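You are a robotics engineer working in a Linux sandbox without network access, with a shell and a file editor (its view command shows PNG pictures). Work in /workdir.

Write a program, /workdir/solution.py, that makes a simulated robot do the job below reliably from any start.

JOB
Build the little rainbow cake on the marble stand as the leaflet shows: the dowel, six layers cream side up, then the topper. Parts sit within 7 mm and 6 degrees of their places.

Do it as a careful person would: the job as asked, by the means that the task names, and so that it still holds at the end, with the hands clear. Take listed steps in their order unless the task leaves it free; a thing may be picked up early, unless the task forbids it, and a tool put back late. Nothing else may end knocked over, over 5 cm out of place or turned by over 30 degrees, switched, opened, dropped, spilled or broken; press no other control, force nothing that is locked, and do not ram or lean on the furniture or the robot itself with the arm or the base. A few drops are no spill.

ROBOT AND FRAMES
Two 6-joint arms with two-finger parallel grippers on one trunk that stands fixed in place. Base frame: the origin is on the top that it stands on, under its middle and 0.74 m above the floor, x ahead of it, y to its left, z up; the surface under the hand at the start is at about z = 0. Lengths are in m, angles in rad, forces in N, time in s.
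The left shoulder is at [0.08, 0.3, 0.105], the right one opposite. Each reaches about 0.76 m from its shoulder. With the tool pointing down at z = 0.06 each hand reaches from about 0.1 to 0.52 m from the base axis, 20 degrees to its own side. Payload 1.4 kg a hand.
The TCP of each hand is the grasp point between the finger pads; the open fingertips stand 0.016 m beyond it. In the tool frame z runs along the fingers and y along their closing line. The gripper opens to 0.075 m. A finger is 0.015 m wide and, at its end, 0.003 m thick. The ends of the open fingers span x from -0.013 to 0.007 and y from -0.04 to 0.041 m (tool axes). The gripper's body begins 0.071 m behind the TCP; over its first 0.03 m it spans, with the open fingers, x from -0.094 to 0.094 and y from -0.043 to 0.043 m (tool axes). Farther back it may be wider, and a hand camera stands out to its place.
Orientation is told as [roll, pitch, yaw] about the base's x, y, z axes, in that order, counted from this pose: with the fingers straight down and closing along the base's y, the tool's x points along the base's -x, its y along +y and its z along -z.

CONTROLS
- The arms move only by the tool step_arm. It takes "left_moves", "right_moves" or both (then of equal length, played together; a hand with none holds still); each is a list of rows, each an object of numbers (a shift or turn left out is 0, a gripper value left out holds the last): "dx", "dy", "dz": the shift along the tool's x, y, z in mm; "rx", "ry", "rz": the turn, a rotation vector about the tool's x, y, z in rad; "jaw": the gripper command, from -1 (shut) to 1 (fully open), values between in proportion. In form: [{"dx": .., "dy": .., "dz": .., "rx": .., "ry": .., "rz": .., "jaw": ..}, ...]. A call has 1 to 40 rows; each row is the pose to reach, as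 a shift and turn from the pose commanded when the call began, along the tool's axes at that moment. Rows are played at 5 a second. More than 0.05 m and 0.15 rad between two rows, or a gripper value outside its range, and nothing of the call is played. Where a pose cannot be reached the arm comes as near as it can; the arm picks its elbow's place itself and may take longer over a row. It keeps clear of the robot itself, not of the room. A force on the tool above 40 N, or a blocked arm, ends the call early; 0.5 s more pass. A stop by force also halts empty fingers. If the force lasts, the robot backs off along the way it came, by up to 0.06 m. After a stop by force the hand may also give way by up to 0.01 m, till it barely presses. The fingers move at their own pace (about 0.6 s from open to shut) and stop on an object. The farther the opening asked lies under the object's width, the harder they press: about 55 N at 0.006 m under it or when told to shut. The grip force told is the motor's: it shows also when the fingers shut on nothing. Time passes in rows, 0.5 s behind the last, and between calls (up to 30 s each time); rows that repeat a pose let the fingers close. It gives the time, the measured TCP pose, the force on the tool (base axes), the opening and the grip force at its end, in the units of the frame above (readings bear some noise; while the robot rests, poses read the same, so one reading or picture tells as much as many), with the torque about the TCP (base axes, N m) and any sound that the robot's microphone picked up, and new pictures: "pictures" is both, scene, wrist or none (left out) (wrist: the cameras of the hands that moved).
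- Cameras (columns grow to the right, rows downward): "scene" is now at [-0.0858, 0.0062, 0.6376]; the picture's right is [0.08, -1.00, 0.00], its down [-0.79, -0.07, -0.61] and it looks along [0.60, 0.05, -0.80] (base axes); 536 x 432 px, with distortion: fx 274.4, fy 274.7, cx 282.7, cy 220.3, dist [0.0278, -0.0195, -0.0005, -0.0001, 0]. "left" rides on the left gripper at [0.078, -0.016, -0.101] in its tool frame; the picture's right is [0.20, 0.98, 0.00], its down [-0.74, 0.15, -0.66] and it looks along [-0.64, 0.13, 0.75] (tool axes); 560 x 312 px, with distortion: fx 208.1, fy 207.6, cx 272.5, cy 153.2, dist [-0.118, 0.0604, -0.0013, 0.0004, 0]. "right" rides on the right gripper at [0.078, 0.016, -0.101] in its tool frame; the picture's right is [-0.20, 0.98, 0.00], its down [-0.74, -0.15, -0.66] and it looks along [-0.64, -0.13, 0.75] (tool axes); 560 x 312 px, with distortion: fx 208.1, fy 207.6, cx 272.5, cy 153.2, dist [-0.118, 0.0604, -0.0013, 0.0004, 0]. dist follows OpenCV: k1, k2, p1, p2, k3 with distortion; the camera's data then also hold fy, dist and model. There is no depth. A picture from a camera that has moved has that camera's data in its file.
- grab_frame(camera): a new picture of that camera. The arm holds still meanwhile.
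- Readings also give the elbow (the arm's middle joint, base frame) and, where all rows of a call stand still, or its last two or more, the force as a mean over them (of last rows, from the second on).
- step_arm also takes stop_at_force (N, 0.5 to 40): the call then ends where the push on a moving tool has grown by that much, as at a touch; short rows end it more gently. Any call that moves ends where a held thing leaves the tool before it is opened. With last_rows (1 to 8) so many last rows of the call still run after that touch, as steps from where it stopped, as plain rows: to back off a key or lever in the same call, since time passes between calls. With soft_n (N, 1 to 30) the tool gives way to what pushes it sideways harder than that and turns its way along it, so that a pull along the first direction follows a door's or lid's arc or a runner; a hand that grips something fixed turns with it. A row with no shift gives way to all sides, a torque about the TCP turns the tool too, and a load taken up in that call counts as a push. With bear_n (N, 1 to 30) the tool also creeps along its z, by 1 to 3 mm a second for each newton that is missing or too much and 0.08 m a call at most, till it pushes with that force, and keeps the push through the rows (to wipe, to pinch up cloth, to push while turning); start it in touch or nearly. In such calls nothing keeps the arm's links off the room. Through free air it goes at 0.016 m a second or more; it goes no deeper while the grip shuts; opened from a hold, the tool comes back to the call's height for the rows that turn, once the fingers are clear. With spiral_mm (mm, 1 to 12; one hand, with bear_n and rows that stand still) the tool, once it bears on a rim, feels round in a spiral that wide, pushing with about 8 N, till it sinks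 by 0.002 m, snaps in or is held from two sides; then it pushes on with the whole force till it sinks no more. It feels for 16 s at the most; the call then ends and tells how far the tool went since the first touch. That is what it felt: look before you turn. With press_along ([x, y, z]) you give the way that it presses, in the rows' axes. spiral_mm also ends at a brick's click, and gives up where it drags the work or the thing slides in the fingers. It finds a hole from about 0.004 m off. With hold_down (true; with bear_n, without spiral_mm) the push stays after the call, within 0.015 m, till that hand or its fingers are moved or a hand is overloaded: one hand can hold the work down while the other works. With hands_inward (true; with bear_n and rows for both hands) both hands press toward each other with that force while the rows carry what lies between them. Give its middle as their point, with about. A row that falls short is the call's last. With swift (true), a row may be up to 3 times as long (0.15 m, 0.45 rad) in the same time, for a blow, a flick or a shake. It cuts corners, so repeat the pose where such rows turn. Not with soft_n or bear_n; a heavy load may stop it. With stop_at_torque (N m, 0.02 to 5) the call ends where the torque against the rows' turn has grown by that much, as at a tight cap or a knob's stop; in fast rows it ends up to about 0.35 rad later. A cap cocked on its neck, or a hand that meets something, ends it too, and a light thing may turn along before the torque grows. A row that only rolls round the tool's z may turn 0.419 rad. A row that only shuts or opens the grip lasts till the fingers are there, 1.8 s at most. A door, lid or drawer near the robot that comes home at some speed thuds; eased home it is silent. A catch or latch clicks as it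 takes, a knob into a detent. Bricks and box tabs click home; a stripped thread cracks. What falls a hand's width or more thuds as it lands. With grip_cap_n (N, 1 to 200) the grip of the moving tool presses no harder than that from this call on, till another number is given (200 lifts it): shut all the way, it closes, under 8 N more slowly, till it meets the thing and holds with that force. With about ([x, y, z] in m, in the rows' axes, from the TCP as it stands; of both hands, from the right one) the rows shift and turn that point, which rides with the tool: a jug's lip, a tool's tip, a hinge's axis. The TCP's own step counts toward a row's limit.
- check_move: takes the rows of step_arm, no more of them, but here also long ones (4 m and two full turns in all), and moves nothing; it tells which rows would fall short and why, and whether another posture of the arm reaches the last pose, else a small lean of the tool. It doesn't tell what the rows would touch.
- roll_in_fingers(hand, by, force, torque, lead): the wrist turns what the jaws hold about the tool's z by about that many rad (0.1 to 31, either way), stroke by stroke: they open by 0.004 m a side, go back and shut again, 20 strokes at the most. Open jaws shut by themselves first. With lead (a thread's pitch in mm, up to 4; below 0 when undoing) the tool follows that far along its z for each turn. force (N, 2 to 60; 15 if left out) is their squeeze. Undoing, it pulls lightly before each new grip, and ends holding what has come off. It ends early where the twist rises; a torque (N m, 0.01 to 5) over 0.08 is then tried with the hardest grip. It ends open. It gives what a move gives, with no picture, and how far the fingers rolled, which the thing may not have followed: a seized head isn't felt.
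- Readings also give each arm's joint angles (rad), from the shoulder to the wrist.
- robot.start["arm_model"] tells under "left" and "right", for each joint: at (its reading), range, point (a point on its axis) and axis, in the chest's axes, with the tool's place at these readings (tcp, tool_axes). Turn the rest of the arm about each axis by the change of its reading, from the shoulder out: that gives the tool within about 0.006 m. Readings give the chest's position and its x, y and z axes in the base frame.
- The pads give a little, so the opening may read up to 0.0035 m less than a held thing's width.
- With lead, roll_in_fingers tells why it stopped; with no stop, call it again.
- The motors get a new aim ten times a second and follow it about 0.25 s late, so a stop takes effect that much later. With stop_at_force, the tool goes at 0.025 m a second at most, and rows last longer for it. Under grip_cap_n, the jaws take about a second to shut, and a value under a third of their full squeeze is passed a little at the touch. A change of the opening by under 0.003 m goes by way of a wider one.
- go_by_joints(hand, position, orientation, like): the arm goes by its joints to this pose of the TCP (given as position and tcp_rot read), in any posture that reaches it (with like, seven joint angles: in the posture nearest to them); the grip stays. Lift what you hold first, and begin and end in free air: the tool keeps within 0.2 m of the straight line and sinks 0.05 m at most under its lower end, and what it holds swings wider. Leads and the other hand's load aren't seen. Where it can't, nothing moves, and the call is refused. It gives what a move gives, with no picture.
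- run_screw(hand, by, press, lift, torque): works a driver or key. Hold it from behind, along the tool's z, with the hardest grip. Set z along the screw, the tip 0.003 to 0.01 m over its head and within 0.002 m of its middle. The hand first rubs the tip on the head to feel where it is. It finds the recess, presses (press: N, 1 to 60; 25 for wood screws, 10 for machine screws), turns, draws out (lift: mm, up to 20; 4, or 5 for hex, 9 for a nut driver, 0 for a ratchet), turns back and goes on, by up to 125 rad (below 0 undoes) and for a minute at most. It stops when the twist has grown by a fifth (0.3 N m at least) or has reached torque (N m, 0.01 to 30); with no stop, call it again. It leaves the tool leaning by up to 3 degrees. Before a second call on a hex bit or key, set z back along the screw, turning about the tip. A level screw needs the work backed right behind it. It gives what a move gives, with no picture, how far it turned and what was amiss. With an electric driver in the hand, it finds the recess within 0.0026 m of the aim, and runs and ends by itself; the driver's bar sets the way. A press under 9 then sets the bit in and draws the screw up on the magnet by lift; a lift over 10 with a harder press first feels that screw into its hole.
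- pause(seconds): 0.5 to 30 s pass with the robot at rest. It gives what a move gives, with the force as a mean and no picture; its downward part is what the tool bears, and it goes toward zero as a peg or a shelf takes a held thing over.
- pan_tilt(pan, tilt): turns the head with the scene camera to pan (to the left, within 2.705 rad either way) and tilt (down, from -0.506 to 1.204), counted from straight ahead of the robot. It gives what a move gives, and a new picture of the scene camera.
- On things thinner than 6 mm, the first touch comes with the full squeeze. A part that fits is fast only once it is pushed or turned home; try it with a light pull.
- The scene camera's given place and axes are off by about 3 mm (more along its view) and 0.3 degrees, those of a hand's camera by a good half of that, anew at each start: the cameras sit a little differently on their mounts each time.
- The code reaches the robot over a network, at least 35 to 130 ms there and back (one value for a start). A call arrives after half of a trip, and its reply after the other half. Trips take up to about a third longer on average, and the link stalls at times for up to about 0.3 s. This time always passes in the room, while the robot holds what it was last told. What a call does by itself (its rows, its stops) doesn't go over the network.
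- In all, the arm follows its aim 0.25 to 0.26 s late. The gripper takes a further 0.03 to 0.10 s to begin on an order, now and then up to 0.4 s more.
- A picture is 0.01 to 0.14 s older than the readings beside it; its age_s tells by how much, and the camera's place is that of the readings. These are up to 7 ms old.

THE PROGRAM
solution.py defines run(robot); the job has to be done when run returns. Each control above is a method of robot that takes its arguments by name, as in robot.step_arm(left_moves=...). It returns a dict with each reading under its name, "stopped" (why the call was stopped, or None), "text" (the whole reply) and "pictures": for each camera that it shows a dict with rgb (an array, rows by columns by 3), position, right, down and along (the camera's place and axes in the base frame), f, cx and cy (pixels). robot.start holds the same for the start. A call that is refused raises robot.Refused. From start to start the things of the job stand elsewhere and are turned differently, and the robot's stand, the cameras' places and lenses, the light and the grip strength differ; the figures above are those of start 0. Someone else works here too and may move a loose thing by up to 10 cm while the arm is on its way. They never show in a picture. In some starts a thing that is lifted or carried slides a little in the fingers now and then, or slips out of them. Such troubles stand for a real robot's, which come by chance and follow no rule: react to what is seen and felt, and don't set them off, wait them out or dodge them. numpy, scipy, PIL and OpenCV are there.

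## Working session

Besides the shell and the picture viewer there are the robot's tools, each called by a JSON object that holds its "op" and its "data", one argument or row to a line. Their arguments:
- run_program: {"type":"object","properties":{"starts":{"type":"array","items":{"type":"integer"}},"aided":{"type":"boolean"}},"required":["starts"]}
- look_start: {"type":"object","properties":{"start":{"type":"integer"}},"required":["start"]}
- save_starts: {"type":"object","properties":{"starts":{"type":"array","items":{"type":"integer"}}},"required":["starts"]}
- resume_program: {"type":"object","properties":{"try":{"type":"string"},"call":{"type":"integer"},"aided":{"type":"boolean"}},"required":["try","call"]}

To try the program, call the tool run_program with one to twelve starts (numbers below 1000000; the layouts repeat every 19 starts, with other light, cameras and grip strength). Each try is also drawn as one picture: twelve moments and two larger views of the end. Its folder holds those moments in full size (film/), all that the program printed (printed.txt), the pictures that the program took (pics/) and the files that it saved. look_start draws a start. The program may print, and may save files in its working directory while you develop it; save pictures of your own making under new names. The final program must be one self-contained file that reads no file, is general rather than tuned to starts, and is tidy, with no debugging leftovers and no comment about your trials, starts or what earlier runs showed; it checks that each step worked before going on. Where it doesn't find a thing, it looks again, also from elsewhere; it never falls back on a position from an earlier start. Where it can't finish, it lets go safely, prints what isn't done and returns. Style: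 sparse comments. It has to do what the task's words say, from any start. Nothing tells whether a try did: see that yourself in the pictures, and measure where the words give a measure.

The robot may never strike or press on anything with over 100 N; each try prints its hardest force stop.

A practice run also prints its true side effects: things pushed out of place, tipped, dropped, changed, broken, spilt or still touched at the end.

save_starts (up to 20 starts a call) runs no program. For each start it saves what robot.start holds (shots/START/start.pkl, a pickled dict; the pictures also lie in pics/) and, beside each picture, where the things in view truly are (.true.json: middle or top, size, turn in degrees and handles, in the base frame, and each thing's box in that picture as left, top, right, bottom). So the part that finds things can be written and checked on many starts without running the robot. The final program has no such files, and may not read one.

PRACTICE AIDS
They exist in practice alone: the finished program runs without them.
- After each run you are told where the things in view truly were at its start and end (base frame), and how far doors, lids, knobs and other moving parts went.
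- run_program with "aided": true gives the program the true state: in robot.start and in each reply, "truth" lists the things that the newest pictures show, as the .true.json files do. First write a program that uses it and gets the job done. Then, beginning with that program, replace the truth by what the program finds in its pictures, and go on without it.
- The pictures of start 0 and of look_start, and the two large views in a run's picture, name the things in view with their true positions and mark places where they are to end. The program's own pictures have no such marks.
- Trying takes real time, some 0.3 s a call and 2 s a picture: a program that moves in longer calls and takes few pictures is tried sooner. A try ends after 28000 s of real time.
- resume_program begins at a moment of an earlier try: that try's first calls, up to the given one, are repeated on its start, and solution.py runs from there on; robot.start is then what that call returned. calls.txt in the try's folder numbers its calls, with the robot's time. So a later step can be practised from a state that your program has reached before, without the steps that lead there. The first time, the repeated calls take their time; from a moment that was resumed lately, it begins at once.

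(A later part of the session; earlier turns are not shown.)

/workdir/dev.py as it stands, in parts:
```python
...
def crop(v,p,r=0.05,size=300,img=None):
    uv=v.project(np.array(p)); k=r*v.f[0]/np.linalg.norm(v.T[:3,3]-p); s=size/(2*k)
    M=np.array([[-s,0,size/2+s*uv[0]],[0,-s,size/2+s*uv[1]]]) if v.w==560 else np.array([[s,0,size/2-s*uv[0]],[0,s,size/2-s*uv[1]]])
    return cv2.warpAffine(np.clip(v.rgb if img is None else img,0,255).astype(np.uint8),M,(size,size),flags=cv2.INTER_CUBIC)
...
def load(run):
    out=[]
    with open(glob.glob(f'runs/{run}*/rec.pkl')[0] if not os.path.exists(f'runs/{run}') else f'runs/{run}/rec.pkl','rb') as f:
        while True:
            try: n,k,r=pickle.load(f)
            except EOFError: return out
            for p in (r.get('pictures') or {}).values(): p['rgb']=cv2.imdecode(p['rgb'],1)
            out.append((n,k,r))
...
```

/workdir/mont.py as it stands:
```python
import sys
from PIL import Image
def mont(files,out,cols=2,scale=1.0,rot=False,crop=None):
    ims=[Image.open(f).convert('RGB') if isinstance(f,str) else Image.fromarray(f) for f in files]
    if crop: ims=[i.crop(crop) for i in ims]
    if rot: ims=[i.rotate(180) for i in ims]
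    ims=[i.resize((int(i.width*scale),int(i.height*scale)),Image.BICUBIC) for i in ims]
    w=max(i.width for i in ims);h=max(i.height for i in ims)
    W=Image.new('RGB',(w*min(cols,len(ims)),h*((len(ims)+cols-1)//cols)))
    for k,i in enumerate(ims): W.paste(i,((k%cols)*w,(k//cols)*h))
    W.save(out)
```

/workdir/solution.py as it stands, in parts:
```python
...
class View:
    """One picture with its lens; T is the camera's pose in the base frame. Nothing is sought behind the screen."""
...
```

{"op": "run_program", "data": {
  "starts": [198,199]
}}

```text
start 198: the program ran to its end; ended at 408 s after 208 calls; force stops 0; side effects: none; picture: runs/047_start198/film.png
truly, at the start (base frame, m): marble cake stand middle [0.395, -0.053, 0.025], turned 173.0 degrees; cake dowel middle [0.451, -0.205, 0.074], turned -89.0 degrees; purple sponge layer middle [0.364, 0.126, 0.017], turned 31.0 degrees; blue sponge layer middle [0.613, -0.24, 0.008], turned -142.0 degrees; green sponge layer middle [0.418, 0.262, 0.017], turned -83.0 degrees; yellow sponge layer middle [0.443, -0.354, 0.016], turned 54.0 degrees; orange sponge layer middle [0.212, 0.173, 0.017], turned 153.0 degrees; red sponge layer middle [0.182, -0.033, 0.016], turned 171.0 degrees; rainbow topper middle [0.313, -0.211, 0.039], turned -53.0 degrees; pink sponge layer middle [0.352, -0.306, 0.016], turned -89.0 degrees; dowel rest middle [0.451, -0.235, 0.023], turned -89.0 degrees; brown sponge layer middle [0.257, -0.308, 0.016], turned -89.0 degrees; tea towel middle [0.285, 0.447, 0.021], its own corners [[0.403, 0.466, 0.001], [0.276, 0.52, 0.001], [0.217, 0.379, 0.001], [0.244, 0.337, 0.0]], 22% lying open; rainbow cake leaflet middle [0.624, 0.236, 0.133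], turned -90.0 degrees; grey backdrop board middle [0.338, -0.036, 0.004], turned -89.0 degrees
truly, at the end (base frame, m): marble cake stand middle [0.395, -0.053, 0.025], turned 173.0 degrees; cake dowel middle [0.397, -0.052, 0.078], turned -65.0 degrees; purple sponge layer middle [0.395, -0.053, 0.05], turned 9.0 degrees; blue sponge layer middle [0.396, -0.052, 0.066], turned -152.0 degrees; green sponge layer middle [0.397, -0.052, 0.082], turned -151.0 degrees; yellow sponge layer middle [0.398, -0.051, 0.098], turned 54.0 degrees; orange sponge layer middle [0.399, -0.052, 0.114], turned 114.0 degrees; red sponge layer middle [0.399, -0.051, 0.13], turned -163.0 degrees; rainbow topper middle [0.399, -0.052, 0.148], turned -57.0 degrees; tea towel middle [0.284, 0.446, 0.021], its own corners [[0.403, 0.466, 0.001], [0.276, 0.52, 0.001], [0.216, 0.379, 0.001], [0.244, 0.337, 0.0]], 22% lying open; brown sponge layer middle [0.257, -0.308, 0.016], turned -89.0 degrees; pink sponge layer middle [0.352, -0.306, 0.016], turned -89.0 degrees; dowel rest middle [0.451, -0.235, 0.023], turned -89.0 degrees; rainbow cake leaflet middle [0.624, 0.236, 0.133], turned -90.0 degrees; grey backdrop board middle [0.338, -0.036, 0.004], turned -89.0 degrees
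The cake is built.

start 199: the program ran to its end; ended at 441 s after 223 calls; force stops 0; side effects: none; picture: runs/047_start199/film.png
truly, at the start (base frame, m): marble cake stand middle [0.284, -0.048, 0.025], turned 15.0 degrees; cake dowel middle [0.442, -0.243, 0.074], turned -90.0 degrees; purple sponge layer middle [0.24, 0.23, 0.016], turned -178.0 degrees; blue sponge layer middle [0.156, -0.229, 0.013], turned -161.0 degrees; green sponge layer middle [0.354, 0.23, 0.016], turned 51.0 degrees; yellow sponge layer middle [0.328, -0.242, 0.016], turned 116.0 degrees; orange sponge layer middle [0.222, 0.128, 0.016], turned 158.0 degrees; red sponge layer middle [0.462, -0.031, 0.016], turned -97.0 degrees; rainbow topper middle [0.54, -0.098, 0.023], turned -58.0 degrees; dowel rest middle [0.442, -0.272, 0.023], turned -91.0 degrees; pink sponge layer middle [0.341, -0.341, 0.016], turned -91.0 degrees; brown sponge layer middle [0.246, -0.341, 0.016], turned -91.0 degrees; tea towel middle [0.286, 0.447, 0.022], its own corners [[0.403, 0.466, 0.001], [0.276, 0.52, 0.001], [0.218, 0.379, 0.001], [0.245, 0.336, 0.001]], 22% lying open; rainbow cake leaflet middle [0.634, 0.254, 0.133], turned -90.0 degrees; grey backdrop board middle [0.333, -0.071, 0.004], turned -91.0 degrees
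truly, at the end (base frame, m): marble cake stand middle [0.284, -0.048, 0.025], turned 15.0 degrees; purple sponge layer middle [0.283, -0.047, 0.05], turned 83.0 degrees; blue sponge layer middle [0.282, -0.049, 0.066], turned 143.0 degrees; green sponge layer middle [0.281, -0.048, 0.082], turned -7.0 degrees; yellow sponge layer middle [0.281, -0.048, 0.098], turned 155.0 degrees; orange sponge layer middle [0.28, -0.047, 0.114], turned 178.0 degrees; red sponge layer middle [0.28, -0.049, 0.13], turned -107.0 degrees; rainbow topper middle [0.28, -0.048, 0.147], turned -56.0 degrees; tea towel middle [0.286, 0.447, 0.022], its own corners [[0.403, 0.466, 0.001], [0.276, 0.52, 0.001], [0.218, 0.379, 0.001], [0.245, 0.336, 0.001]], 22% lying open; brown sponge layer middle [0.246, -0.341, 0.016], turned -91.0 degrees; pink sponge layer middle [0.341, -0.341, 0.016], turned -91.0 degrees; dowel rest middle [0.442, -0.272, 0.023], turned -91.0 degrees; grey backdrop board middle [0.333, -0.071, 0.004], turned -91.0 degrees; rainbow cake leaflet middle [0.634, 0.254, 0.133], turned -90.0 degrees
The cake is built.
```

{"op": "run_program", "data": {
  "starts": [203,204,205,206,207,208,209,210,211,212,213,214]
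}}

```text
start 203: the program ran to its end; ended at 409 s after 208 calls; force stops 0; side effects: none; picture: runs/048_start203/film.png
truly, at the start (base frame, m): marble cake stand middle [0.351, -0.038, 0.025], turned -84.0 degrees; cake dowel middle [0.401, -0.2, 0.074], turned -90.0 degrees; purple sponge layer middle [0.192, 0.226, 0.017], turned 136.0 degrees; blue sponge layer middle [0.517, -0.209, 0.008], turned -87.0 degrees; green sponge layer middle [0.387, 0.142, 0.017], turned -2.0 degrees; yellow sponge layer middle [0.159, -0.202, 0.016], turned -132.0 degrees; orange sponge layer middle [0.183, -0.072, 0.016], turned 79.0 degrees; red sponge layer middle [0.228, 0.107, 0.017], turned 179.0 degrees; rainbow topper middle [0.313, -0.171, 0.039], turned 30.0 degrees; dowel rest middle [0.401, -0.23, 0.023], turned -90.0 degrees; pink sponge layer middle [0.301, -0.3, 0.016], turned -90.0 degrees; rainbow cake leaflet middle [0.573, 0.216, 0.133], turned -87.0 degrees; brown sponge layer middle [0.206, -0.3, 0.016], turned -90.0 degrees; tea towel middle [0.235, 0.447, 0.021], its own corners [[0.353, 0.466, 0.001], [0.226, 0.52, 0.001], [0.167, 0.379, 0.001], [0.195, 0.336, 0.0]], 22% lying open; grey backdrop board middle [0.291, -0.03, 0.004], turned -90.0 degrees
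truly, at the end (base frame, m): marble cake stand middle [0.351, -0.038, 0.025], turned -84.0 degrees; purple sponge layer middle [0.35, -0.038, 0.05], turned 97.0 degrees; blue sponge layer middle [0.35, -0.038, 0.066], turned -60.0 degrees; green sponge layer middle [0.349, -0.037, 0.082], turned -31.0 degrees; yellow sponge layer middle [0.349, -0.036, 0.098], turned -48.0 degrees; orange sponge layer middle [0.349, -0.035, 0.114], turned 99.0 degrees; red sponge layer middle [0.348, -0.034, 0.13], turned -156.0 degrees; rainbow topper middle [0.348, -0.035, 0.148], turned 51.0 degrees; tea towel middle [0.233, 0.446, 0.02], its own corners [[0.353, 0.466, 0.001], [0.226, 0.52, 0.001], [0.166, 0.379, 0.001], [0.195, 0.336, 0.0]], 22% lying open; pink sponge layer middle [0.301, -0.3, 0.016], turned -90.0 degrees; brown sponge layer middle [0.206, -0.3, 0.016], turned -90.0 degrees; dowel rest middle [0.401, -0.231, 0.023], turned -90.0 degrees; rainbow cake leaflet middle [0.573, 0.216, 0.133], turned -87.0 degrees; grey backdrop board middle [0.291, -0.03, 0.004], turned -90.0 degrees
The cake is built.

start 204: the program ran to its end; ended at 540 s after 261 calls; force stops 0; side effects: none; picture: runs/048_start204/film.png
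truly, at the start (base frame, m): marble cake stand middle [0.246, -0.05, 0.025], turned -27.0 degrees; cake dowel middle [0.441, -0.201, 0.074], turned -89.0 degrees; purple sponge layer middle [0.4, 0.24, 0.017], turned 124.0 degrees; blue sponge layer middle [0.455, -0.357, 0.016], turned -79.0 degrees; green sponge layer middle [0.436, 0.039, 0.016], turned 124.0 degrees; yellow sponge layer middle [0.149, -0.231, 0.013], turned 10.0 degrees; orange sponge layer middle [0.555, -0.04, 0.008], turned 21.0 degrees; red sponge layer middle [0.217, 0.157, 0.017], turned -107.0 degrees; rainbow topper middle [0.549, -0.213, 0.02], turned -76.0 degrees; pink sponge layer middle [0.342, -0.302, 0.016], turned -89.0 degrees; dowel rest middle [0.441, -0.231, 0.023], turned -89.0 degrees; brown sponge layer middle [0.247, -0.303, 0.016], turned -89.0 degrees; tea towel middle [0.285, 0.447, 0.021], its own corners [[0.403, 0.466, 0.001], [0.276, 0.52, 0.001], [0.218, 0.379, 0.001], [0.245, 0.336, 0.0]], 22% lying open; rainbow cake leaflet middle [0.618, 0.231, 0.133], turned -91.0 degrees; grey backdrop board middle [0.329, -0.032, 0.004], turned -89.0 degrees
truly, at the end (base frame, m): marble cake stand middle [0.246, -0.05, 0.025], turned -27.0 degrees; purple sponge layer middle [0.245, -0.05, 0.05], turned 58.0 degrees; blue sponge layer middle [0.245, -0.05, 0.066], turned -32.0 degrees; green sponge layer middle [0.246, -0.052, 0.082], turned 96.0 degrees; yellow sponge layer middle [0.244, -0.052, 0.098], turned 53.0 degrees; orange sponge layer middle [0.244, -0.053, 0.114], turned 23.0 degrees; red sponge layer middle [0.244, -0.053, 0.13], turned -90.0 degrees; rainbow topper middle [0.243, -0.053, 0.148], turned -77.0 degrees; tea towel middle [0.283, 0.446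, 0.02], its own corners [[0.403, 0.466, 0.001], [0.276, 0.521, 0.001], [0.216, 0.379, 0.001], [0.245, 0.336, 0.0]], 22% lying open; brown sponge layer middle [0.247, -0.303, 0.016], turned -89.0 degrees; pink sponge layer middle [0.342, -0.302, 0.016], turned -89.0 degrees; dowel rest middle [0.441, -0.23, 0.023], turned -89.0 degrees; rainbow cake leaflet middle [0.618, 0.231, 0.133], turned -91.0 degrees; grey backdrop board middle [0.329, -0.032, 0.004], turned -89.0 degrees
The cake is built.

start 205: the program ran to its end; ended at 397 s after 193 calls; force stops 0; side effects: none; picture: runs/048_start205/film.png
truly, at the start (base frame, m): marble cake stand middle [0.406, -0.059, 0.025], turned 102.0 degrees; cake dowel middle [0.451, -0.2, 0.074], turned -90.0 degrees; purple sponge layer middle [0.281, 0.23, 0.017], turned -40.0 degrees; blue sponge layer middle [0.176, -0.116, 0.015], turned -160.0 degrees; green sponge layer middle [0.416, 0.24, 0.017], turned -90.0 degrees; yellow sponge layer middle [0.195, 0.008, 0.016], turned 166.0 degrees; orange sponge layer middle [0.25, 0.09, 0.017], turned -176.0 degrees; red sponge layer middle [0.353, 0.136, 0.017], turned -78.0 degrees; rainbow topper middle [0.452, -0.313, 0.031], turned 68.0 degrees; pink sponge layer middle [0.351, -0.3, 0.016], turned -90.0 degrees; dowel rest middle [0.451, -0.23, 0.023], turned -90.0 degrees; brown sponge layer middle [0.256, -0.3, 0.016], turned -90.0 degrees; tea towel middle [0.285, 0.447, 0.021], its own corners [[0.403, 0.466, 0.001], [0.276, 0.52, 0.001], [0.218, 0.379, 0.001], [0.245, 0.336, 0.0]], 22% lying open; rainbow cake leaflet middle [0.627, 0.21, 0.133], turned -91.0 degrees; grey backdrop board middle [0.341, -0.03, 0.004], turned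 -90.0 degrees
truly, at the end (base frame, m): marble cake stand middle [0.406, -0.059, 0.025], turned 102.0 degrees; purple sponge layer middle [0.406, -0.059, 0.05], turned -86.0 degrees; blue sponge layer middle [0.406, -0.06, 0.066], turned -95.0 degrees; green sponge layer middle [0.406, -0.06, 0.082], turned -135.0 degrees; yellow sponge layer middle [0.405, -0.06, 0.098], turned 142.0 degrees; orange sponge layer middle [0.404, -0.06, 0.114], turned 177.0 degrees; red sponge layer middle [0.404, -0.061, 0.13], turned -96.0 degrees; rainbow topper middle [0.404, -0.061, 0.148], turned -178.0 degrees; tea towel middle [0.283, 0.446, 0.02], its own corners [[0.403, 0.466, 0.001], [0.276, 0.52, 0.001], [0.216, 0.379, 0.001], [0.245, 0.336, 0.0]], 22% lying open; brown sponge layer middle [0.256, -0.3, 0.016], turned -90.0 degrees; pink sponge layer middle [0.351, -0.3, 0.016], turned -90.0 degrees; dowel rest middle [0.45, -0.221, 0.023], turned -90.0 degrees; rainbow cake leaflet middle [0.627, 0.21, 0.133], turned -91.0 degrees; grey backdrop board middle [0.341, -0.03, 0.004], turned -90.0 degrees
The cake is built.

start 206: the program ran to its end; ended at 393 s after 198 calls; force stops 0; side effects: none; picture: runs/048_start206/film.png
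truly, at the start (base frame, m): marble cake stand middle [0.341, -0.13, 0.025], turned -90.0 degrees; cake dowel middle [0.451, -0.3, 0.074], turned -90.0 degrees; purple sponge layer middle [0.251, 0.179, 0.017], turned 12.0 degrees; blue sponge layer middle [0.339, -0.263, 0.016], turned -32.0 degrees; green sponge layer middle [0.362, 0.061, 0.017], turned -178.0 degrees; yellow sponge layer middle [0.192, -0.159, 0.016], turned -75.0 degrees; orange sponge layer middle [0.209, -0.014, 0.017], turned -21.0 degrees; red sponge layer middle [0.444, 0.045, 0.017], turned 38.0 degrees; rainbow topper middle [0.554, -0.164, 0.023], turned 70.0 degrees; dowel rest middle [0.451, -0.33, 0.023], turned -90.0 degrees; tea towel middle [0.285, 0.347, 0.021], its own corners [[0.403, 0.366, 0.001], [0.276, 0.42, 0.001], [0.218, 0.279, 0.001], [0.245, 0.236, 0.0]], 22% lying open; pink sponge layer middle [0.351, -0.4, 0.016], turned -90.0 degrees; brown sponge layer middle [0.256, -0.4, 0.016], turned -90.0 degrees; grey backdrop board middle [0.341, -0.13, 0.004], turned -90.0 degrees; rainbow cake leaflet middle [0.623, 0.158, 0.133], turned -90.0 degrees
truly, at the end (base frame, m): marble cake stand middle [0.341, -0.13, 0.025], turned -90.0 degrees; purple sponge layer middle [0.341, -0.13, 0.05], turned -22.0 degrees; blue sponge layer middle [0.341, -0.131, 0.066], turned -46.0 degrees; green sponge layer middle [0.34, -0.131, 0.082], turned 162.0 degrees; yellow sponge layer middle [0.341, -0.131, 0.098], turned -68.0 degrees; orange sponge layer middle [0.341, -0.131, 0.114], turned -52.0 degrees; red sponge layer middle [0.34, -0.131, 0.13], turned -2.0 degrees; rainbow topper middle [0.34, -0.13, 0.148], turned 96.0 degrees; brown sponge layer middle [0.256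, -0.4, 0.016], turned -90.0 degrees; pink sponge layer middle [0.351, -0.4, 0.016], turned -90.0 degrees; tea towel middle [0.284, 0.346, 0.021], its own corners [[0.403, 0.366, 0.001], [0.276, 0.42, 0.001], [0.217, 0.279, 0.001], [0.245, 0.236, 0.0]], 22% lying open; dowel rest middle [0.45, -0.33, 0.023], turned -89.0 degrees; grey backdrop board middle [0.341, -0.13, 0.004], turned -90.0 degrees; rainbow cake leaflet middle [0.623, 0.158, 0.133], turned -90.0 degrees
The cake is built.

start 207: the program ran to its end; ended at 436 s after 225 calls; force stops 0; side effects: none; picture: runs/048_start207/film.png
truly, at the start (base frame, m): marble cake stand middle [0.361, -0.051, 0.025], turned 72.0 degrees; cake dowel middle [0.443, -0.214, 0.074], turned -90.0 degrees; purple sponge layer middle [0.168, -0.004, 0.015], turned 169.0 degrees; blue sponge layer middle [0.264, -0.222, 0.016], turned -62.0 degrees; green sponge layer middle [0.433, 0.213, 0.016], turned 33.0 degrees; yellow sponge layer middle [0.185, -0.123, 0.016], turned 117.0 degrees; orange sponge layer middle [0.236, 0.182, 0.016], turned -31.0 degrees; red sponge layer middle [0.333, 0.139, 0.016], turned -130.0 degrees; rainbow topper middle [0.496, -0.132, 0.027], turned 100.0 degrees; dowel rest middle [0.443, -0.244, 0.023], turned -90.0 degrees; pink sponge layer middle [0.343, -0.315, 0.016], turned -90.0 degrees; brown sponge layer middle [0.248, -0.315, 0.016], turned -90.0 degrees; rainbow cake leaflet middle [0.611, 0.264, 0.133], turned -90.0 degrees; tea towel middle [0.286, 0.447, 0.022], its own corners [[0.403, 0.466, 0.001], [0.276, 0.52, 0.001], [0.218, 0.379, 0.001], [0.244, 0.337, 0.001]], 22% lying open; grey backdrop board middle [0.332, -0.045, 0.004],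 turned -90.0 degrees
truly, at the end (base frame, m): marble cake stand middle [0.361, -0.051, 0.025], turned 72.0 degrees; purple sponge layer middle [0.361, -0.051, 0.05], turned 103.0 degrees; blue sponge layer middle [0.36, -0.052, 0.066], turned -8.0 degrees; green sponge layer middle [0.36, -0.052, 0.082], turned -1.0 degrees; yellow sponge layer middle [0.36, -0.052, 0.098], turned 147.0 degrees; orange sponge layer middle [0.359, -0.053, 0.114], turned -54.0 degrees; red sponge layer middle [0.359, -0.053, 0.13], turned -147.0 degrees; rainbow topper middle [0.358, -0.054, 0.147], turned 51.0 degrees; tea towel middle [0.286, 0.447, 0.022], its own corners [[0.403, 0.466, 0.001], [0.276, 0.52, 0.001], [0.218, 0.379, 0.001], [0.244, 0.337, 0.001]], 22% lying open; brown sponge layer middle [0.248, -0.315, 0.016], turned -90.0 degrees; pink sponge layer middle [0.343, -0.315, 0.016], turned -90.0 degrees; dowel rest middle [0.443, -0.244, 0.023], turned -90.0 degrees; rainbow cake leaflet middle [0.611, 0.264, 0.133], turned -90.0 degrees; grey backdrop board middle [0.332, -0.045, 0.004], turned -90.0 degrees
The cake is built.

start 208: the program ran to its end; ended at 406 s after 200 calls; force stops 0; side effects: none; picture: runs/048_start208/film.png
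truly, at the start (base frame, m): marble cake stand middle [0.353, -0.023, 0.025], turned 158.0 degrees; cake dowel middle [0.451, -0.2, 0.074], turned -90.0 degrees; purple sponge layer middle [0.319, 0.27, 0.017], turned -54.0 degrees; blue sponge layer middle [0.159, -0.079, 0.013], turned 174.0 degrees; green sponge layer middle [0.411, 0.276, 0.017], turned -103.0 degrees; yellow sponge layer middle [0.328, -0.202, 0.016], turned 177.0 degrees; orange sponge layer middle [0.363, 0.161, 0.017], turned -52.0 degrees; red sponge layer middle [0.469, 0.151, 0.017], turned -153.0 degrees; rainbow topper middle [0.198, -0.207, 0.039], turned 23.0 degrees; pink sponge layer middle [0.351, -0.3, 0.016], turned -90.0 degrees; dowel rest middle [0.451, -0.23, 0.023], turned -90.0 degrees; brown sponge layer middle [0.256, -0.3, 0.016], turned -90.0 degrees; tea towel middle [0.285, 0.447, 0.021], its own corners [[0.403, 0.466, 0.001], [0.276, 0.52, 0.001], [0.218, 0.379, 0.001], [0.245, 0.336, 0.0]], 22% lying open; rainbow cake leaflet middle [0.619, 0.204, 0.133], turned -90.0 degrees; grey backdrop board middle [0.341, -0.03, 0.004], turned -90.0 degrees
truly, at the end (base frame, m): marble cake stand middle [0.353, -0.023, 0.025], turned 158.0 degrees; cake dowel middle [0.353, -0.023, 0.078], turned -66.0 degrees; purple sponge layer middle [0.353, -0.023, 0.05], turned -80.0 degrees; blue sponge layer middle [0.353, -0.023, 0.066], turned -140.0 degrees; green sponge layer middle [0.353, -0.023, 0.082], turned -164.0 degrees; yellow sponge layer middle [0.353, -0.023, 0.098], turned 179.0 degrees; orange sponge layer middle [0.352, -0.023, 0.114], turned -79.0 degrees; red sponge layer middle [0.352, -0.023, 0.13], turned 177.0 degrees; rainbow topper middle [0.354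, -0.023, 0.148], turned 66.0 degrees; tea towel middle [0.283, 0.446, 0.021], its own corners [[0.403, 0.466, 0.001], [0.276, 0.52, 0.001], [0.217, 0.379, 0.001], [0.245, 0.336, 0.0]], 22% lying open; brown sponge layer middle [0.256, -0.3, 0.016], turned -90.0 degrees; pink sponge layer middle [0.351, -0.3, 0.016], turned -90.0 degrees; dowel rest middle [0.451, -0.23, 0.023], turned -90.0 degrees; rainbow cake leaflet middle [0.619, 0.204, 0.133], turned -90.0 degrees; grey backdrop board middle [0.341, -0.03, 0.004], turned -90.0 degrees
The cake is built.

start 209: the program ran to its end; ended at 421 s after 211 calls; force stops 0; side effects: none; picture: runs/048_start209/film.png
truly, at the start (base frame, m): marble cake stand middle [0.294, 0.041, 0.025], turned -100.0 degrees; cake dowel middle [0.446, -0.109, 0.074], turned -91.0 degrees; purple sponge layer middle [0.266, 0.219, 0.017], turned 156.0 degrees; blue sponge layer middle [0.135, -0.118, 0.008], turned -152.0 degrees; green sponge layer middle [0.439, 0.355, 0.017], turned 75.0 degrees; yellow sponge layer middle [0.304, -0.122, 0.016], turned -165.0 degrees; orange sponge layer middle [0.251, 0.313, 0.017], turned 102.0 degrees; red sponge layer middle [0.401, 0.182, 0.016], turned -159.0 degrees; rainbow topper middle [0.521, 0.034, 0.023], turned 151.0 degrees; pink sponge layer middle [0.344, -0.207, 0.016], turned -91.0 degrees; dowel rest middle [0.445, -0.139, 0.023], turned -91.0 degrees; brown sponge layer middle [0.249, -0.206, 0.016], turned -91.0 degrees; rainbow cake leaflet middle [0.616, 0.31, 0.133], turned -90.0 degrees; grey backdrop board middle [0.338, 0.063, 0.004], turned -91.0 degrees; tea towel middle [0.285, 0.547, 0.021], its own corners [[0.403, 0.566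, 0.001], [0.276, 0.62, 0.001], [0.217, 0.479, 0.001], [0.244, 0.436, 0.001]], 22% lying open
truly, at the end (base frame, m): marble cake stand middle [0.294, 0.041, 0.025], turned -100.0 degrees; purple sponge layer middle [0.293, 0.041, 0.05], turned 104.0 degrees; blue sponge layer middle [0.292, 0.04, 0.066], turned 107.0 degrees; green sponge layer middle [0.292, 0.041, 0.082], turned 16.0 degrees; yellow sponge layer middle [0.291, 0.04, 0.098], turned 172.0 degrees; orange sponge layer middle [0.291, 0.04, 0.114], turned 16.0 degrees; red sponge layer middle [0.29, 0.04, 0.13], turned 173.0 degrees; rainbow topper middle [0.29, 0.041, 0.148], turned -114.0 degrees; tea towel middle [0.284, 0.546, 0.021], its own corners [[0.403, 0.566, 0.001], [0.276, 0.62, 0.001], [0.216, 0.479, 0.001], [0.244, 0.436, 0.0]], 22% lying open; brown sponge layer middle [0.249, -0.206, 0.016], turned -91.0 degrees; pink sponge layer middle [0.344, -0.207, 0.016], turned -91.0 degrees; rainbow cake leaflet middle [0.616, 0.31, 0.133], turned -90.0 degrees; dowel rest middle [0.445, -0.138, 0.023], turned -91.0 degrees; grey backdrop board middle [0.338, 0.063, 0.004], turned -91.0 degrees
The cake is built.

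start 210: the program ran to its end; ended at 385 s after 206 calls; force stops 0; side effects: none; picture: runs/048_start210/film.png
truly, at the start (base frame, m): marble cake stand middle [0.341, 0.07, 0.025], turned -90.0 degrees; cake dowel middle [0.451, -0.1, 0.074], turned -90.0 degrees; purple sponge layer middle [0.344, 0.318, 0.017], turned 178.0 degrees; blue sponge layer middle [0.176, -0.039, 0.015], turned -76.0 degrees; green sponge layer middle [0.23, 0.321, 0.017], turned -92.0 degrees; yellow sponge layer middle [0.278, -0.059, 0.016], turned -26.0 degrees; orange sponge layer middle [0.433, 0.261, 0.017], turned 97.0 degrees; red sponge layer middle [0.246, 0.213, 0.017], turned -152.0 degrees; rainbow topper middle [0.48, 0.018, 0.039], turned -139.0 degrees; pink sponge layer middle [0.351, -0.2, 0.016], turned -90.0 degrees; dowel rest middle [0.451, -0.13, 0.023], turned -90.0 degrees; brown sponge layer middle [0.256, -0.2, 0.016], turned -90.0 degrees; rainbow cake leaflet middle [0.616, 0.31, 0.133], turned -90.0 degrees; grey backdrop board middle [0.341, 0.07, 0.004], turned -90.0 degrees; tea towel middle [0.285, 0.547, 0.021], its own corners [[0.403, 0.566, 0.001], [0.276, 0.62, 0.001], [0.217, 0.479, 0.001], [0.245, 0.436, 0.0]], 22% lying open
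truly, at the end (base frame, m): marble cake stand middle [0.341, 0.07, 0.025], turned -90.0 degrees; purple sponge layer middle [0.341, 0.071, 0.05], turned 144.0 degrees; blue sponge layer middle [0.341, 0.071, 0.066], turned -29.0 degrees; green sponge layer middle [0.341, 0.071, 0.082], turned -179.0 degrees; yellow sponge layer middle [0.342, 0.072, 0.098], turned -20.0 degrees; orange sponge layer middle [0.343, 0.071, 0.114], turned 67.0 degrees; red sponge layer middle [0.342, 0.072, 0.13], turned -114.0 degrees; rainbow topper middle [0.342, 0.072, 0.148], turned -118.0 degrees; tea towel middle [0.283, 0.546, 0.02], its own corners [[0.403, 0.566, 0.001], [0.275, 0.621, 0.001], [0.215, 0.479, 0.001], [0.245, 0.436, 0.0]], 22% lying open; brown sponge layer middle [0.256, -0.2, 0.016], turned -90.0 degrees; pink sponge layer middle [0.351, -0.2, 0.016], turned -90.0 degrees; rainbow cake leaflet middle [0.616, 0.31, 0.133], turned -90.0 degrees; dowel rest middle [0.452, -0.131, 0.023], turned -91.0 degrees; grey backdrop board middle [0.341, 0.07, 0.004], turned -90.0 degrees
The cake is built.

start 211: the program ran to its end; ended at 389 s after 204 calls; force stops 0; side effects: none; picture: runs/048_start211/film.png
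truly, at the start (base frame, m): marble cake stand middle [0.341, 0.02, 0.025], turned -90.0 degrees; cake dowel middle [0.451, -0.15, 0.074], turned -90.0 degrees; purple sponge layer middle [0.256, 0.298, 0.017], turned 61.0 degrees; blue sponge layer middle [0.516, -0.016, 0.013], turned 122.0 degrees; green sponge layer middle [0.192, 0.098, 0.016], turned 162.0 degrees; yellow sponge layer middle [0.587, -0.161, 0.008], turned 108.0 degrees; orange sponge layer middle [0.195, 0.006, 0.016], turned 170.0 degrees; red sponge layer middle [0.342, 0.183, 0.017], turned -134.0 degrees; rainbow topper middle [0.391, -0.15, 0.039], turned -131.0 degrees; pink sponge layer middle [0.351, -0.25, 0.016], turned -90.0 degrees; dowel rest middle [0.451, -0.18, 0.023], turned -90.0 degrees; brown sponge layer middle [0.256, -0.25, 0.016], turned -90.0 degrees; rainbow cake leaflet middle [0.616, 0.26, 0.133], turned -90.0 degrees; tea towel middle [0.284, 0.496, 0.021], its own corners [[0.403, 0.516, 0.001], [0.276, 0.57, 0.001], [0.216, 0.429, 0.001], [0.245, 0.386, 0.0]], 22% lying open; grey backdrop board middle [0.341, 0.02, 0.004], turned -90.0 degrees
truly, at the end (base frame, m): marble cake stand middle [0.341, 0.02, 0.025], turned -90.0 degrees; purple sponge layer middle [0.341, 0.02, 0.05], turned -16.0 degrees; blue sponge layer middle [0.342, 0.02, 0.066], turned 148.0 degrees; green sponge layer middle [0.343, 0.02, 0.082], turned 136.0 degrees; yellow sponge layer middle [0.344, 0.021, 0.098], turned 94.0 degrees; orange sponge layer middle [0.345, 0.02, 0.114], turned 153.0 degrees; red sponge layer middle [0.345, 0.021, 0.13], turned -152.0 degrees; rainbow topper middle [0.345, 0.021, 0.148], turned -118.0 degrees; tea towel middle [0.283, 0.496, 0.02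], its own corners [[0.403, 0.516, 0.001], [0.276, 0.571, 0.001], [0.215, 0.428, 0.001], [0.245, 0.386, 0.0]], 22% lying open; brown sponge layer middle [0.256, -0.25, 0.016], turned -90.0 degrees; pink sponge layer middle [0.351, -0.25, 0.016], turned -90.0 degrees; dowel rest middle [0.451, -0.18, 0.023], turned -90.0 degrees; rainbow cake leaflet middle [0.616, 0.26, 0.133], turned -90.0 degrees; grey backdrop board middle [0.341, 0.02, 0.004], turned -90.0 degrees
The cake is built.

start 212: the program ran to its end; ended at 408 s after 206 calls; force stops 0; side effects: none; picture: runs/048_start212/film.png
truly, at the start (base frame, m): marble cake stand middle [0.196, -0.01, 0.025], turned -20.0 degrees; cake dowel middle [0.401, -0.2, 0.074], turned -90.0 degrees; purple sponge layer middle [0.389, 0.221, 0.017], turned -112.0 degrees; blue sponge layer middle [0.403, -0.067, 0.016], turned 15.0 degrees; green sponge layer middle [0.418, 0.07, 0.016], turned -112.0 degrees; yellow sponge layer middle [0.573, -0.099, 0.008], turned -93.0 degrees; orange sponge layer middle [0.218, 0.138, 0.017], turned 16.0 degrees; red sponge layer middle [0.206, 0.268, 0.017], turned 89.0 degrees; rainbow topper middle [0.309, -0.182, 0.039], turned -56.0 degrees; dowel rest middle [0.401, -0.23, 0.023], turned -90.0 degrees; pink sponge layer middle [0.301, -0.3, 0.016], turned -90.0 degrees; rainbow cake leaflet middle [0.576, 0.188, 0.133], turned -89.0 degrees; brown sponge layer middle [0.206, -0.3, 0.016], turned -90.0 degrees; tea towel middle [0.235, 0.447, 0.021], its own corners [[0.353, 0.466, 0.001], [0.226, 0.52, 0.001], [0.168, 0.38, 0.001], [0.195, 0.336, 0.0]], 22% lying open; grey backdrop board middle [0.291, -0.03, 0.004], turned -90.0 degrees
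truly, at the end (base frame, m): marble cake stand middle [0.196, -0.01, 0.025], turned -20.0 degrees; purple sponge layer middle [0.196, -0.01, 0.05], turned -169.0 degrees; blue sponge layer middle [0.198, -0.01, 0.066], turned 67.0 degrees; green sponge layer middle [0.198, -0.01, 0.082], turned -139.0 degrees; yellow sponge layer middle [0.199, -0.01, 0.098], turned -81.0 degrees; orange sponge layer middle [0.2, -0.01, 0.114], turned 30.0 degrees; red sponge layer middle [0.2, -0.009, 0.13], turned 77.0 degrees; rainbow topper middle [0.2, -0.01, 0.148], turned -52.0 degrees; tea towel middle [0.233, 0.446, 0.021], its own corners [[0.353, 0.466, 0.001], [0.226, 0.52, 0.001], [0.166, 0.379, 0.001], [0.195, 0.336, 0.0]], 22% lying open; pink sponge layer middle [0.301, -0.3, 0.016], turned -90.0 degrees; brown sponge layer middle [0.206, -0.3, 0.016], turned -90.0 degrees; dowel rest middle [0.401, -0.231, 0.023], turned -90.0 degrees; rainbow cake leaflet middle [0.576, 0.188, 0.133], turned -89.0 degrees; grey backdrop board middle [0.291, -0.03, 0.004], turned -90.0 degrees
The cake is built.

start 213: the program ran to its end; ended at 406 s after 207 calls; force stops 0; side effects: none; picture: runs/048_start213/film.png
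truly, at the start (base frame, m): marble cake stand middle [0.361, -0.033, 0.025], turned -105.0 degrees; cake dowel middle [0.451, -0.2, 0.074], turned -90.0 degrees; purple sponge layer middle [0.432, 0.207, 0.017], turned -88.0 degrees; blue sponge layer middle [0.196, -0.053, 0.016], turned 61.0 degrees; green sponge layer middle [0.245, 0.106, 0.017], turned -14.0 degrees; yellow sponge layer middle [0.191, -0.222, 0.016], turned -99.0 degrees; orange sponge layer middle [0.245, 0.232, 0.017], turned 65.0 degrees; red sponge layer middle [0.448, 0.129, 0.017], turned 17.0 degrees; rainbow topper middle [0.529, -0.177, 0.023], turned 176.0 degrees; pink sponge layer middle [0.351, -0.3, 0.016], turned -90.0 degrees; dowel rest middle [0.451, -0.23, 0.023], turned -90.0 degrees; brown sponge layer middle [0.256, -0.3, 0.016], turned -90.0 degrees; tea towel middle [0.285, 0.447, 0.021], its own corners [[0.403, 0.466, 0.001], [0.276, 0.52, 0.001], [0.217, 0.379, 0.001], [0.245, 0.336, 0.0]], 22% lying open; rainbow cake leaflet middle [0.623, 0.192, 0.133], turned -89.0 degrees; grey backdrop board middle [0.341, -0.03, 0.004], turned -90.0 degrees
truly, at the end (base frame, m): marble cake stand middle [0.361, -0.033, 0.025], turned -105.0 degrees; purple sponge layer middle [0.361, -0.033, 0.05], turned -114.0 degrees; blue sponge layer middle [0.36, -0.033, 0.066], turned 40.0 degrees; green sponge layer middle [0.36, -0.034, 0.082], turned -16.0 degrees; yellow sponge layer middle [0.36, -0.034, 0.098], turned -54.0 degrees; orange sponge layer middle [0.36, -0.033, 0.114], turned -30.0 degrees; red sponge layer middle [0.36, -0.034, 0.13], turned -3.0 degrees; rainbow topper middle [0.36, -0.033, 0.148], turned -127.0 degrees; tea towel middle [0.283, 0.446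, 0.02], its own corners [[0.403, 0.466, 0.001], [0.276, 0.52, 0.001], [0.216, 0.379, 0.001], [0.245, 0.336, 0.0]], 22% lying open; brown sponge layer middle [0.256, -0.3, 0.016], turned -90.0 degrees; pink sponge layer middle [0.351, -0.3, 0.016], turned -90.0 degrees; dowel rest middle [0.451, -0.23, 0.023], turned -90.0 degrees; rainbow cake leaflet middle [0.623, 0.192, 0.133], turned -89.0 degrees; grey backdrop board middle [0.341, -0.03, 0.004], turned -90.0 degrees
The cake is built.

start 214: the program ran to its end; ended at 391 s after 202 calls; force stops 0; side effects: none; picture: runs/048_start214/film.png
truly, at the start (base frame, m): marble cake stand middle [0.325, -0.034, 0.025], turned -91.0 degrees; cake dowel middle [0.432, -0.206, 0.074], turned -91.0 degrees; purple sponge layer middle [0.246, 0.241, 0.017], turned 17.0 degrees; blue sponge layer middle [0.196, 0.047, 0.016], turned -120.0 degrees; green sponge layer middle [0.403, 0.212, 0.017], turned 90.0 degrees; yellow sponge layer middle [0.143, -0.087, 0.013], turned 159.0 degrees; orange sponge layer middle [0.475, -0.129, 0.016], turned -14.0 degrees; red sponge layer middle [0.337, 0.109, 0.017], turned 108.0 degrees; rainbow topper middle [0.44, -0.326, 0.039], turned -81.0 degrees; dowel rest middle [0.431, -0.236, 0.023], turned -91.0 degrees; pink sponge layer middle [0.33, -0.304, 0.016], turned -91.0 degrees; brown sponge layer middle [0.235, -0.302, 0.016], turned -91.0 degrees; tea towel middle [0.285, 0.447, 0.021], its own corners [[0.403, 0.466, 0.001], [0.276, 0.52, 0.001], [0.218, 0.379, 0.001], [0.245, 0.336, 0.0]], 22% lying open; rainbow cake leaflet middle [0.608, 0.162, 0.133], turned -91.0 degrees; grey backdrop board middle [0.325, -0.034, 0.004], turned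 -91.0 degrees
truly, at the end (base frame, m): marble cake stand middle [0.325, -0.034, 0.025], turned -91.0 degrees; purple sponge layer middle [0.325, -0.034, 0.05], turned -68.0 degrees; blue sponge layer middle [0.324, -0.033, 0.066], turned -110.0 degrees; green sponge layer middle [0.324, -0.033, 0.082], turned 43.0 degrees; yellow sponge layer middle [0.324, -0.032, 0.098], turned -153.0 degrees; orange sponge layer middle [0.324, -0.032, 0.114], turned -12.0 degrees; red sponge layer middle [0.324, -0.031, 0.13], turned 92.0 degrees; rainbow topper middle [0.324, -0.03, 0.148], turned 55.0 degrees; tea towel middle [0.283, 0.446, 0.02], its own corners [[0.403, 0.466, 0.001], [0.276, 0.52, 0.001], [0.216, 0.379, 0.001], [0.245, 0.336, 0.0]], 22% lying open; pink sponge layer middle [0.33, -0.304, 0.016], turned -91.0 degrees; brown sponge layer middle [0.235, -0.302, 0.016], turned -91.0 degrees; dowel rest middle [0.431, -0.236, 0.023], turned -91.0 degrees; grey backdrop board middle [0.325, -0.034, 0.004], turned -91.0 degrees; rainbow cake leaflet middle [0.608, 0.162, 0.133], turned -91.0 degrees
The cake is built.
```

```bash
cd /workdir && cp solution.py solution_048.py && cp -r src src_bak12 && cmp solution.py runs/048_start214/solution.py && python3 - <<'E'
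from dev import *
S={203:(.351,-.038),204:(.246,-.05),205:(.406,-.059),206:(.341,-.13),207:(.361,-.051),208:(.353,-.023),209:(.294,.041),210:(.341,.07),211:(.341,.02),212:(.196,-.01),213:(.361,-.033),214:(.325,-.034)}
ims=[]
for s,xy in S.items():
    f=sorted(glob.glob(f'runs/048_start{s}/pics/*.png'))[-1]; p=json.load(open(f[:-3]+'json')); p['rgb']=cv2.imread(f)[...,::-1]
    im=crop(View(p),np.r_[xy,0.115],0.1,300); cv2.putText(im,str(s),(4,20),0,.7,(255,0,0),2); ims.append(im)
mont(ims,'v/a.png',4,1)
j=json.load(open(sorted(glob.glob('shots/*/pics/000_scene.true.json'))[0]))
print({k:(v if k!='things' else len(v)) for k,v in j.items()})
for t in j['things']:
    if t['name'] in ('rainbow topper','marble cake stand'): print(t)
E
```

```text
{'time_s': 0.0, 'things': 15}
{'name': 'marble cake stand', 'centre': [0.294, 0.041, 0.025], 'size': [0.15, 0.15, 0.034], 'yaw': -100.0, 'tilt': 0, 'foot_top_z': [0.008, 0.042], 'box': [254, 219, 313, 271]}
{'name': 'rainbow topper', 'centre': [0.521, 0.034, 0.023], 'size': [0.05, 0.05, 0.061], 'yaw': 151.0, 'tilt': 44, 'foot_top_z': [-0.021, 0.066], 'box': [284, 177, 301, 194]}
```

View /workdir/v/a.png

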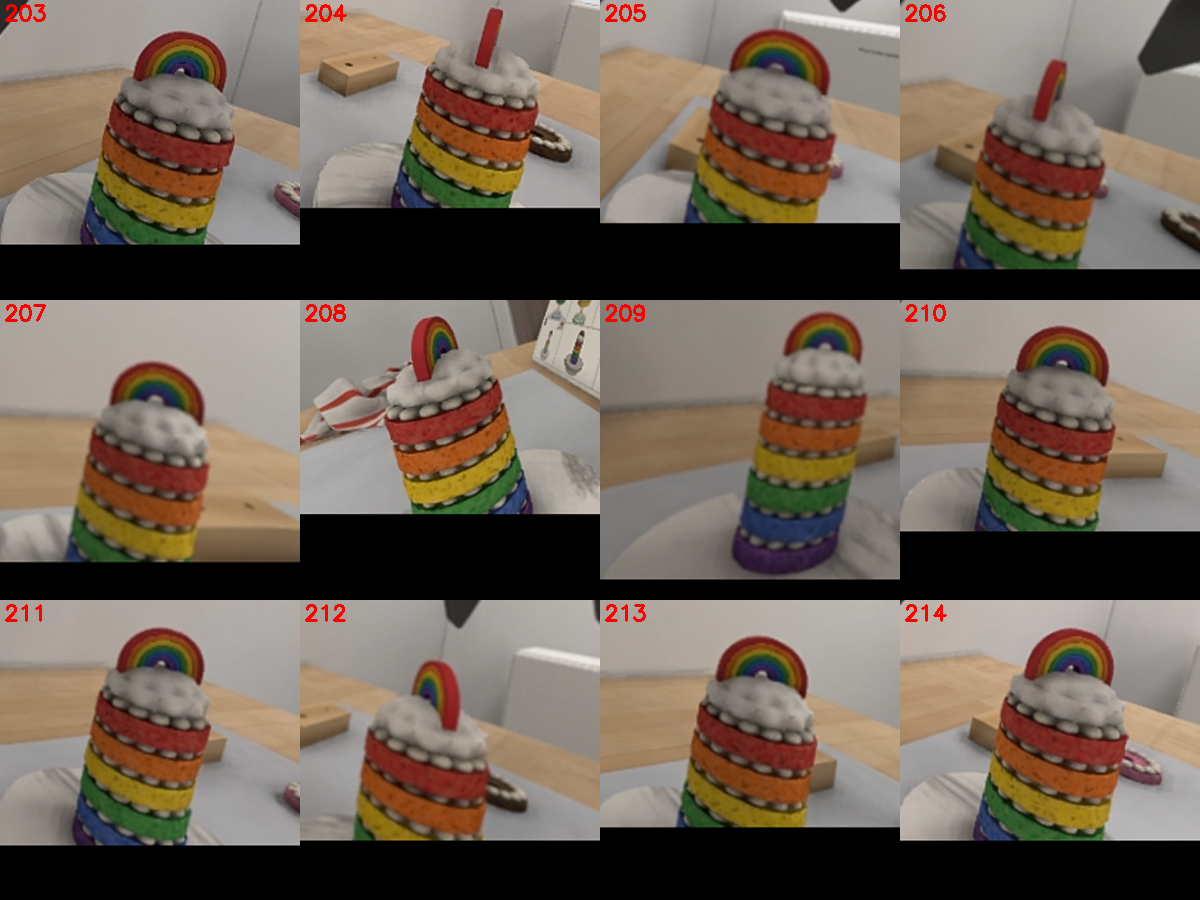

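View /workdir/runs/048_start205/film.png

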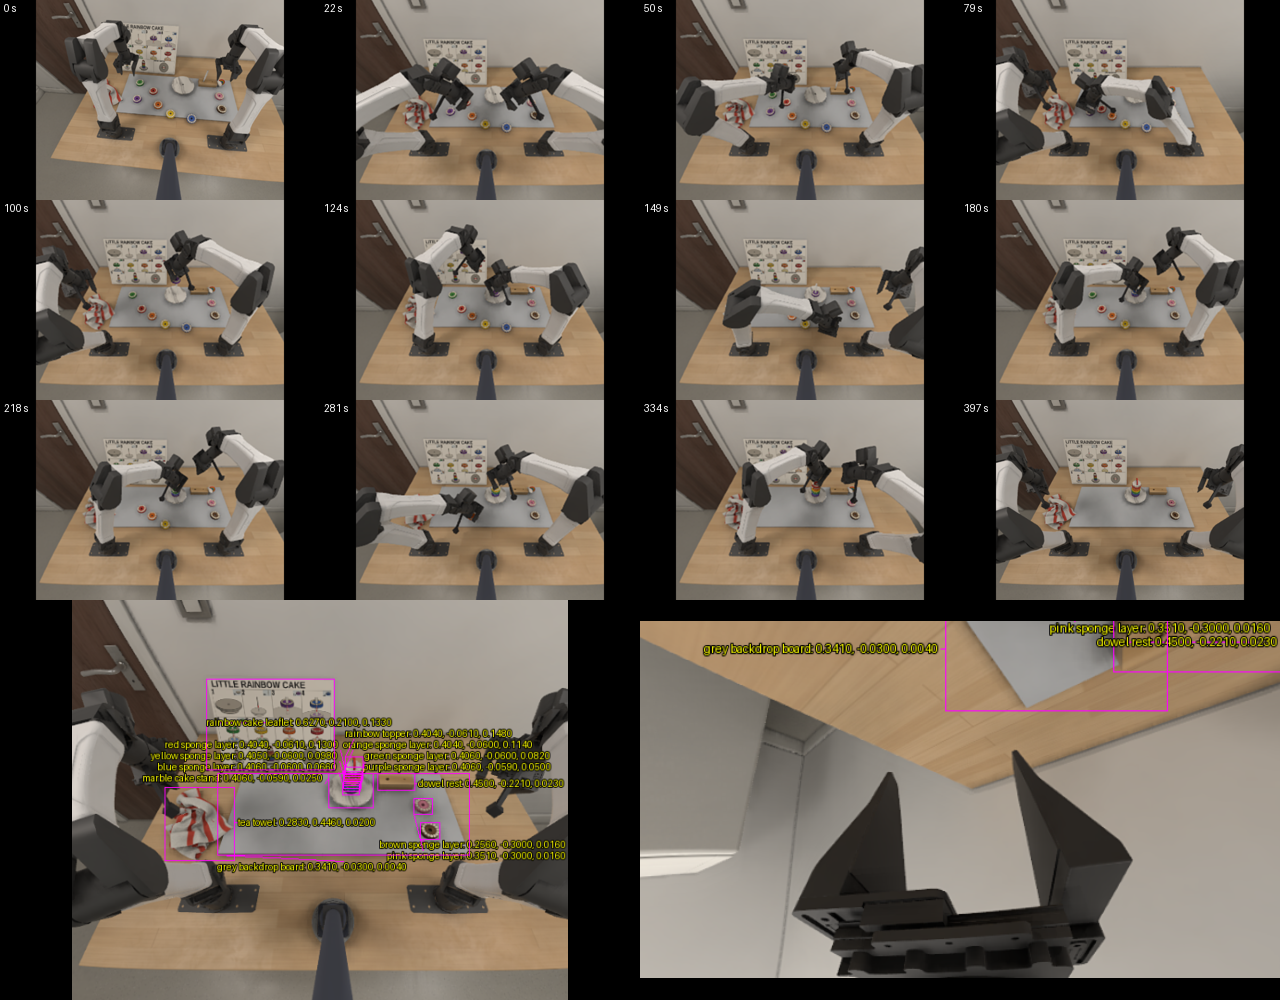

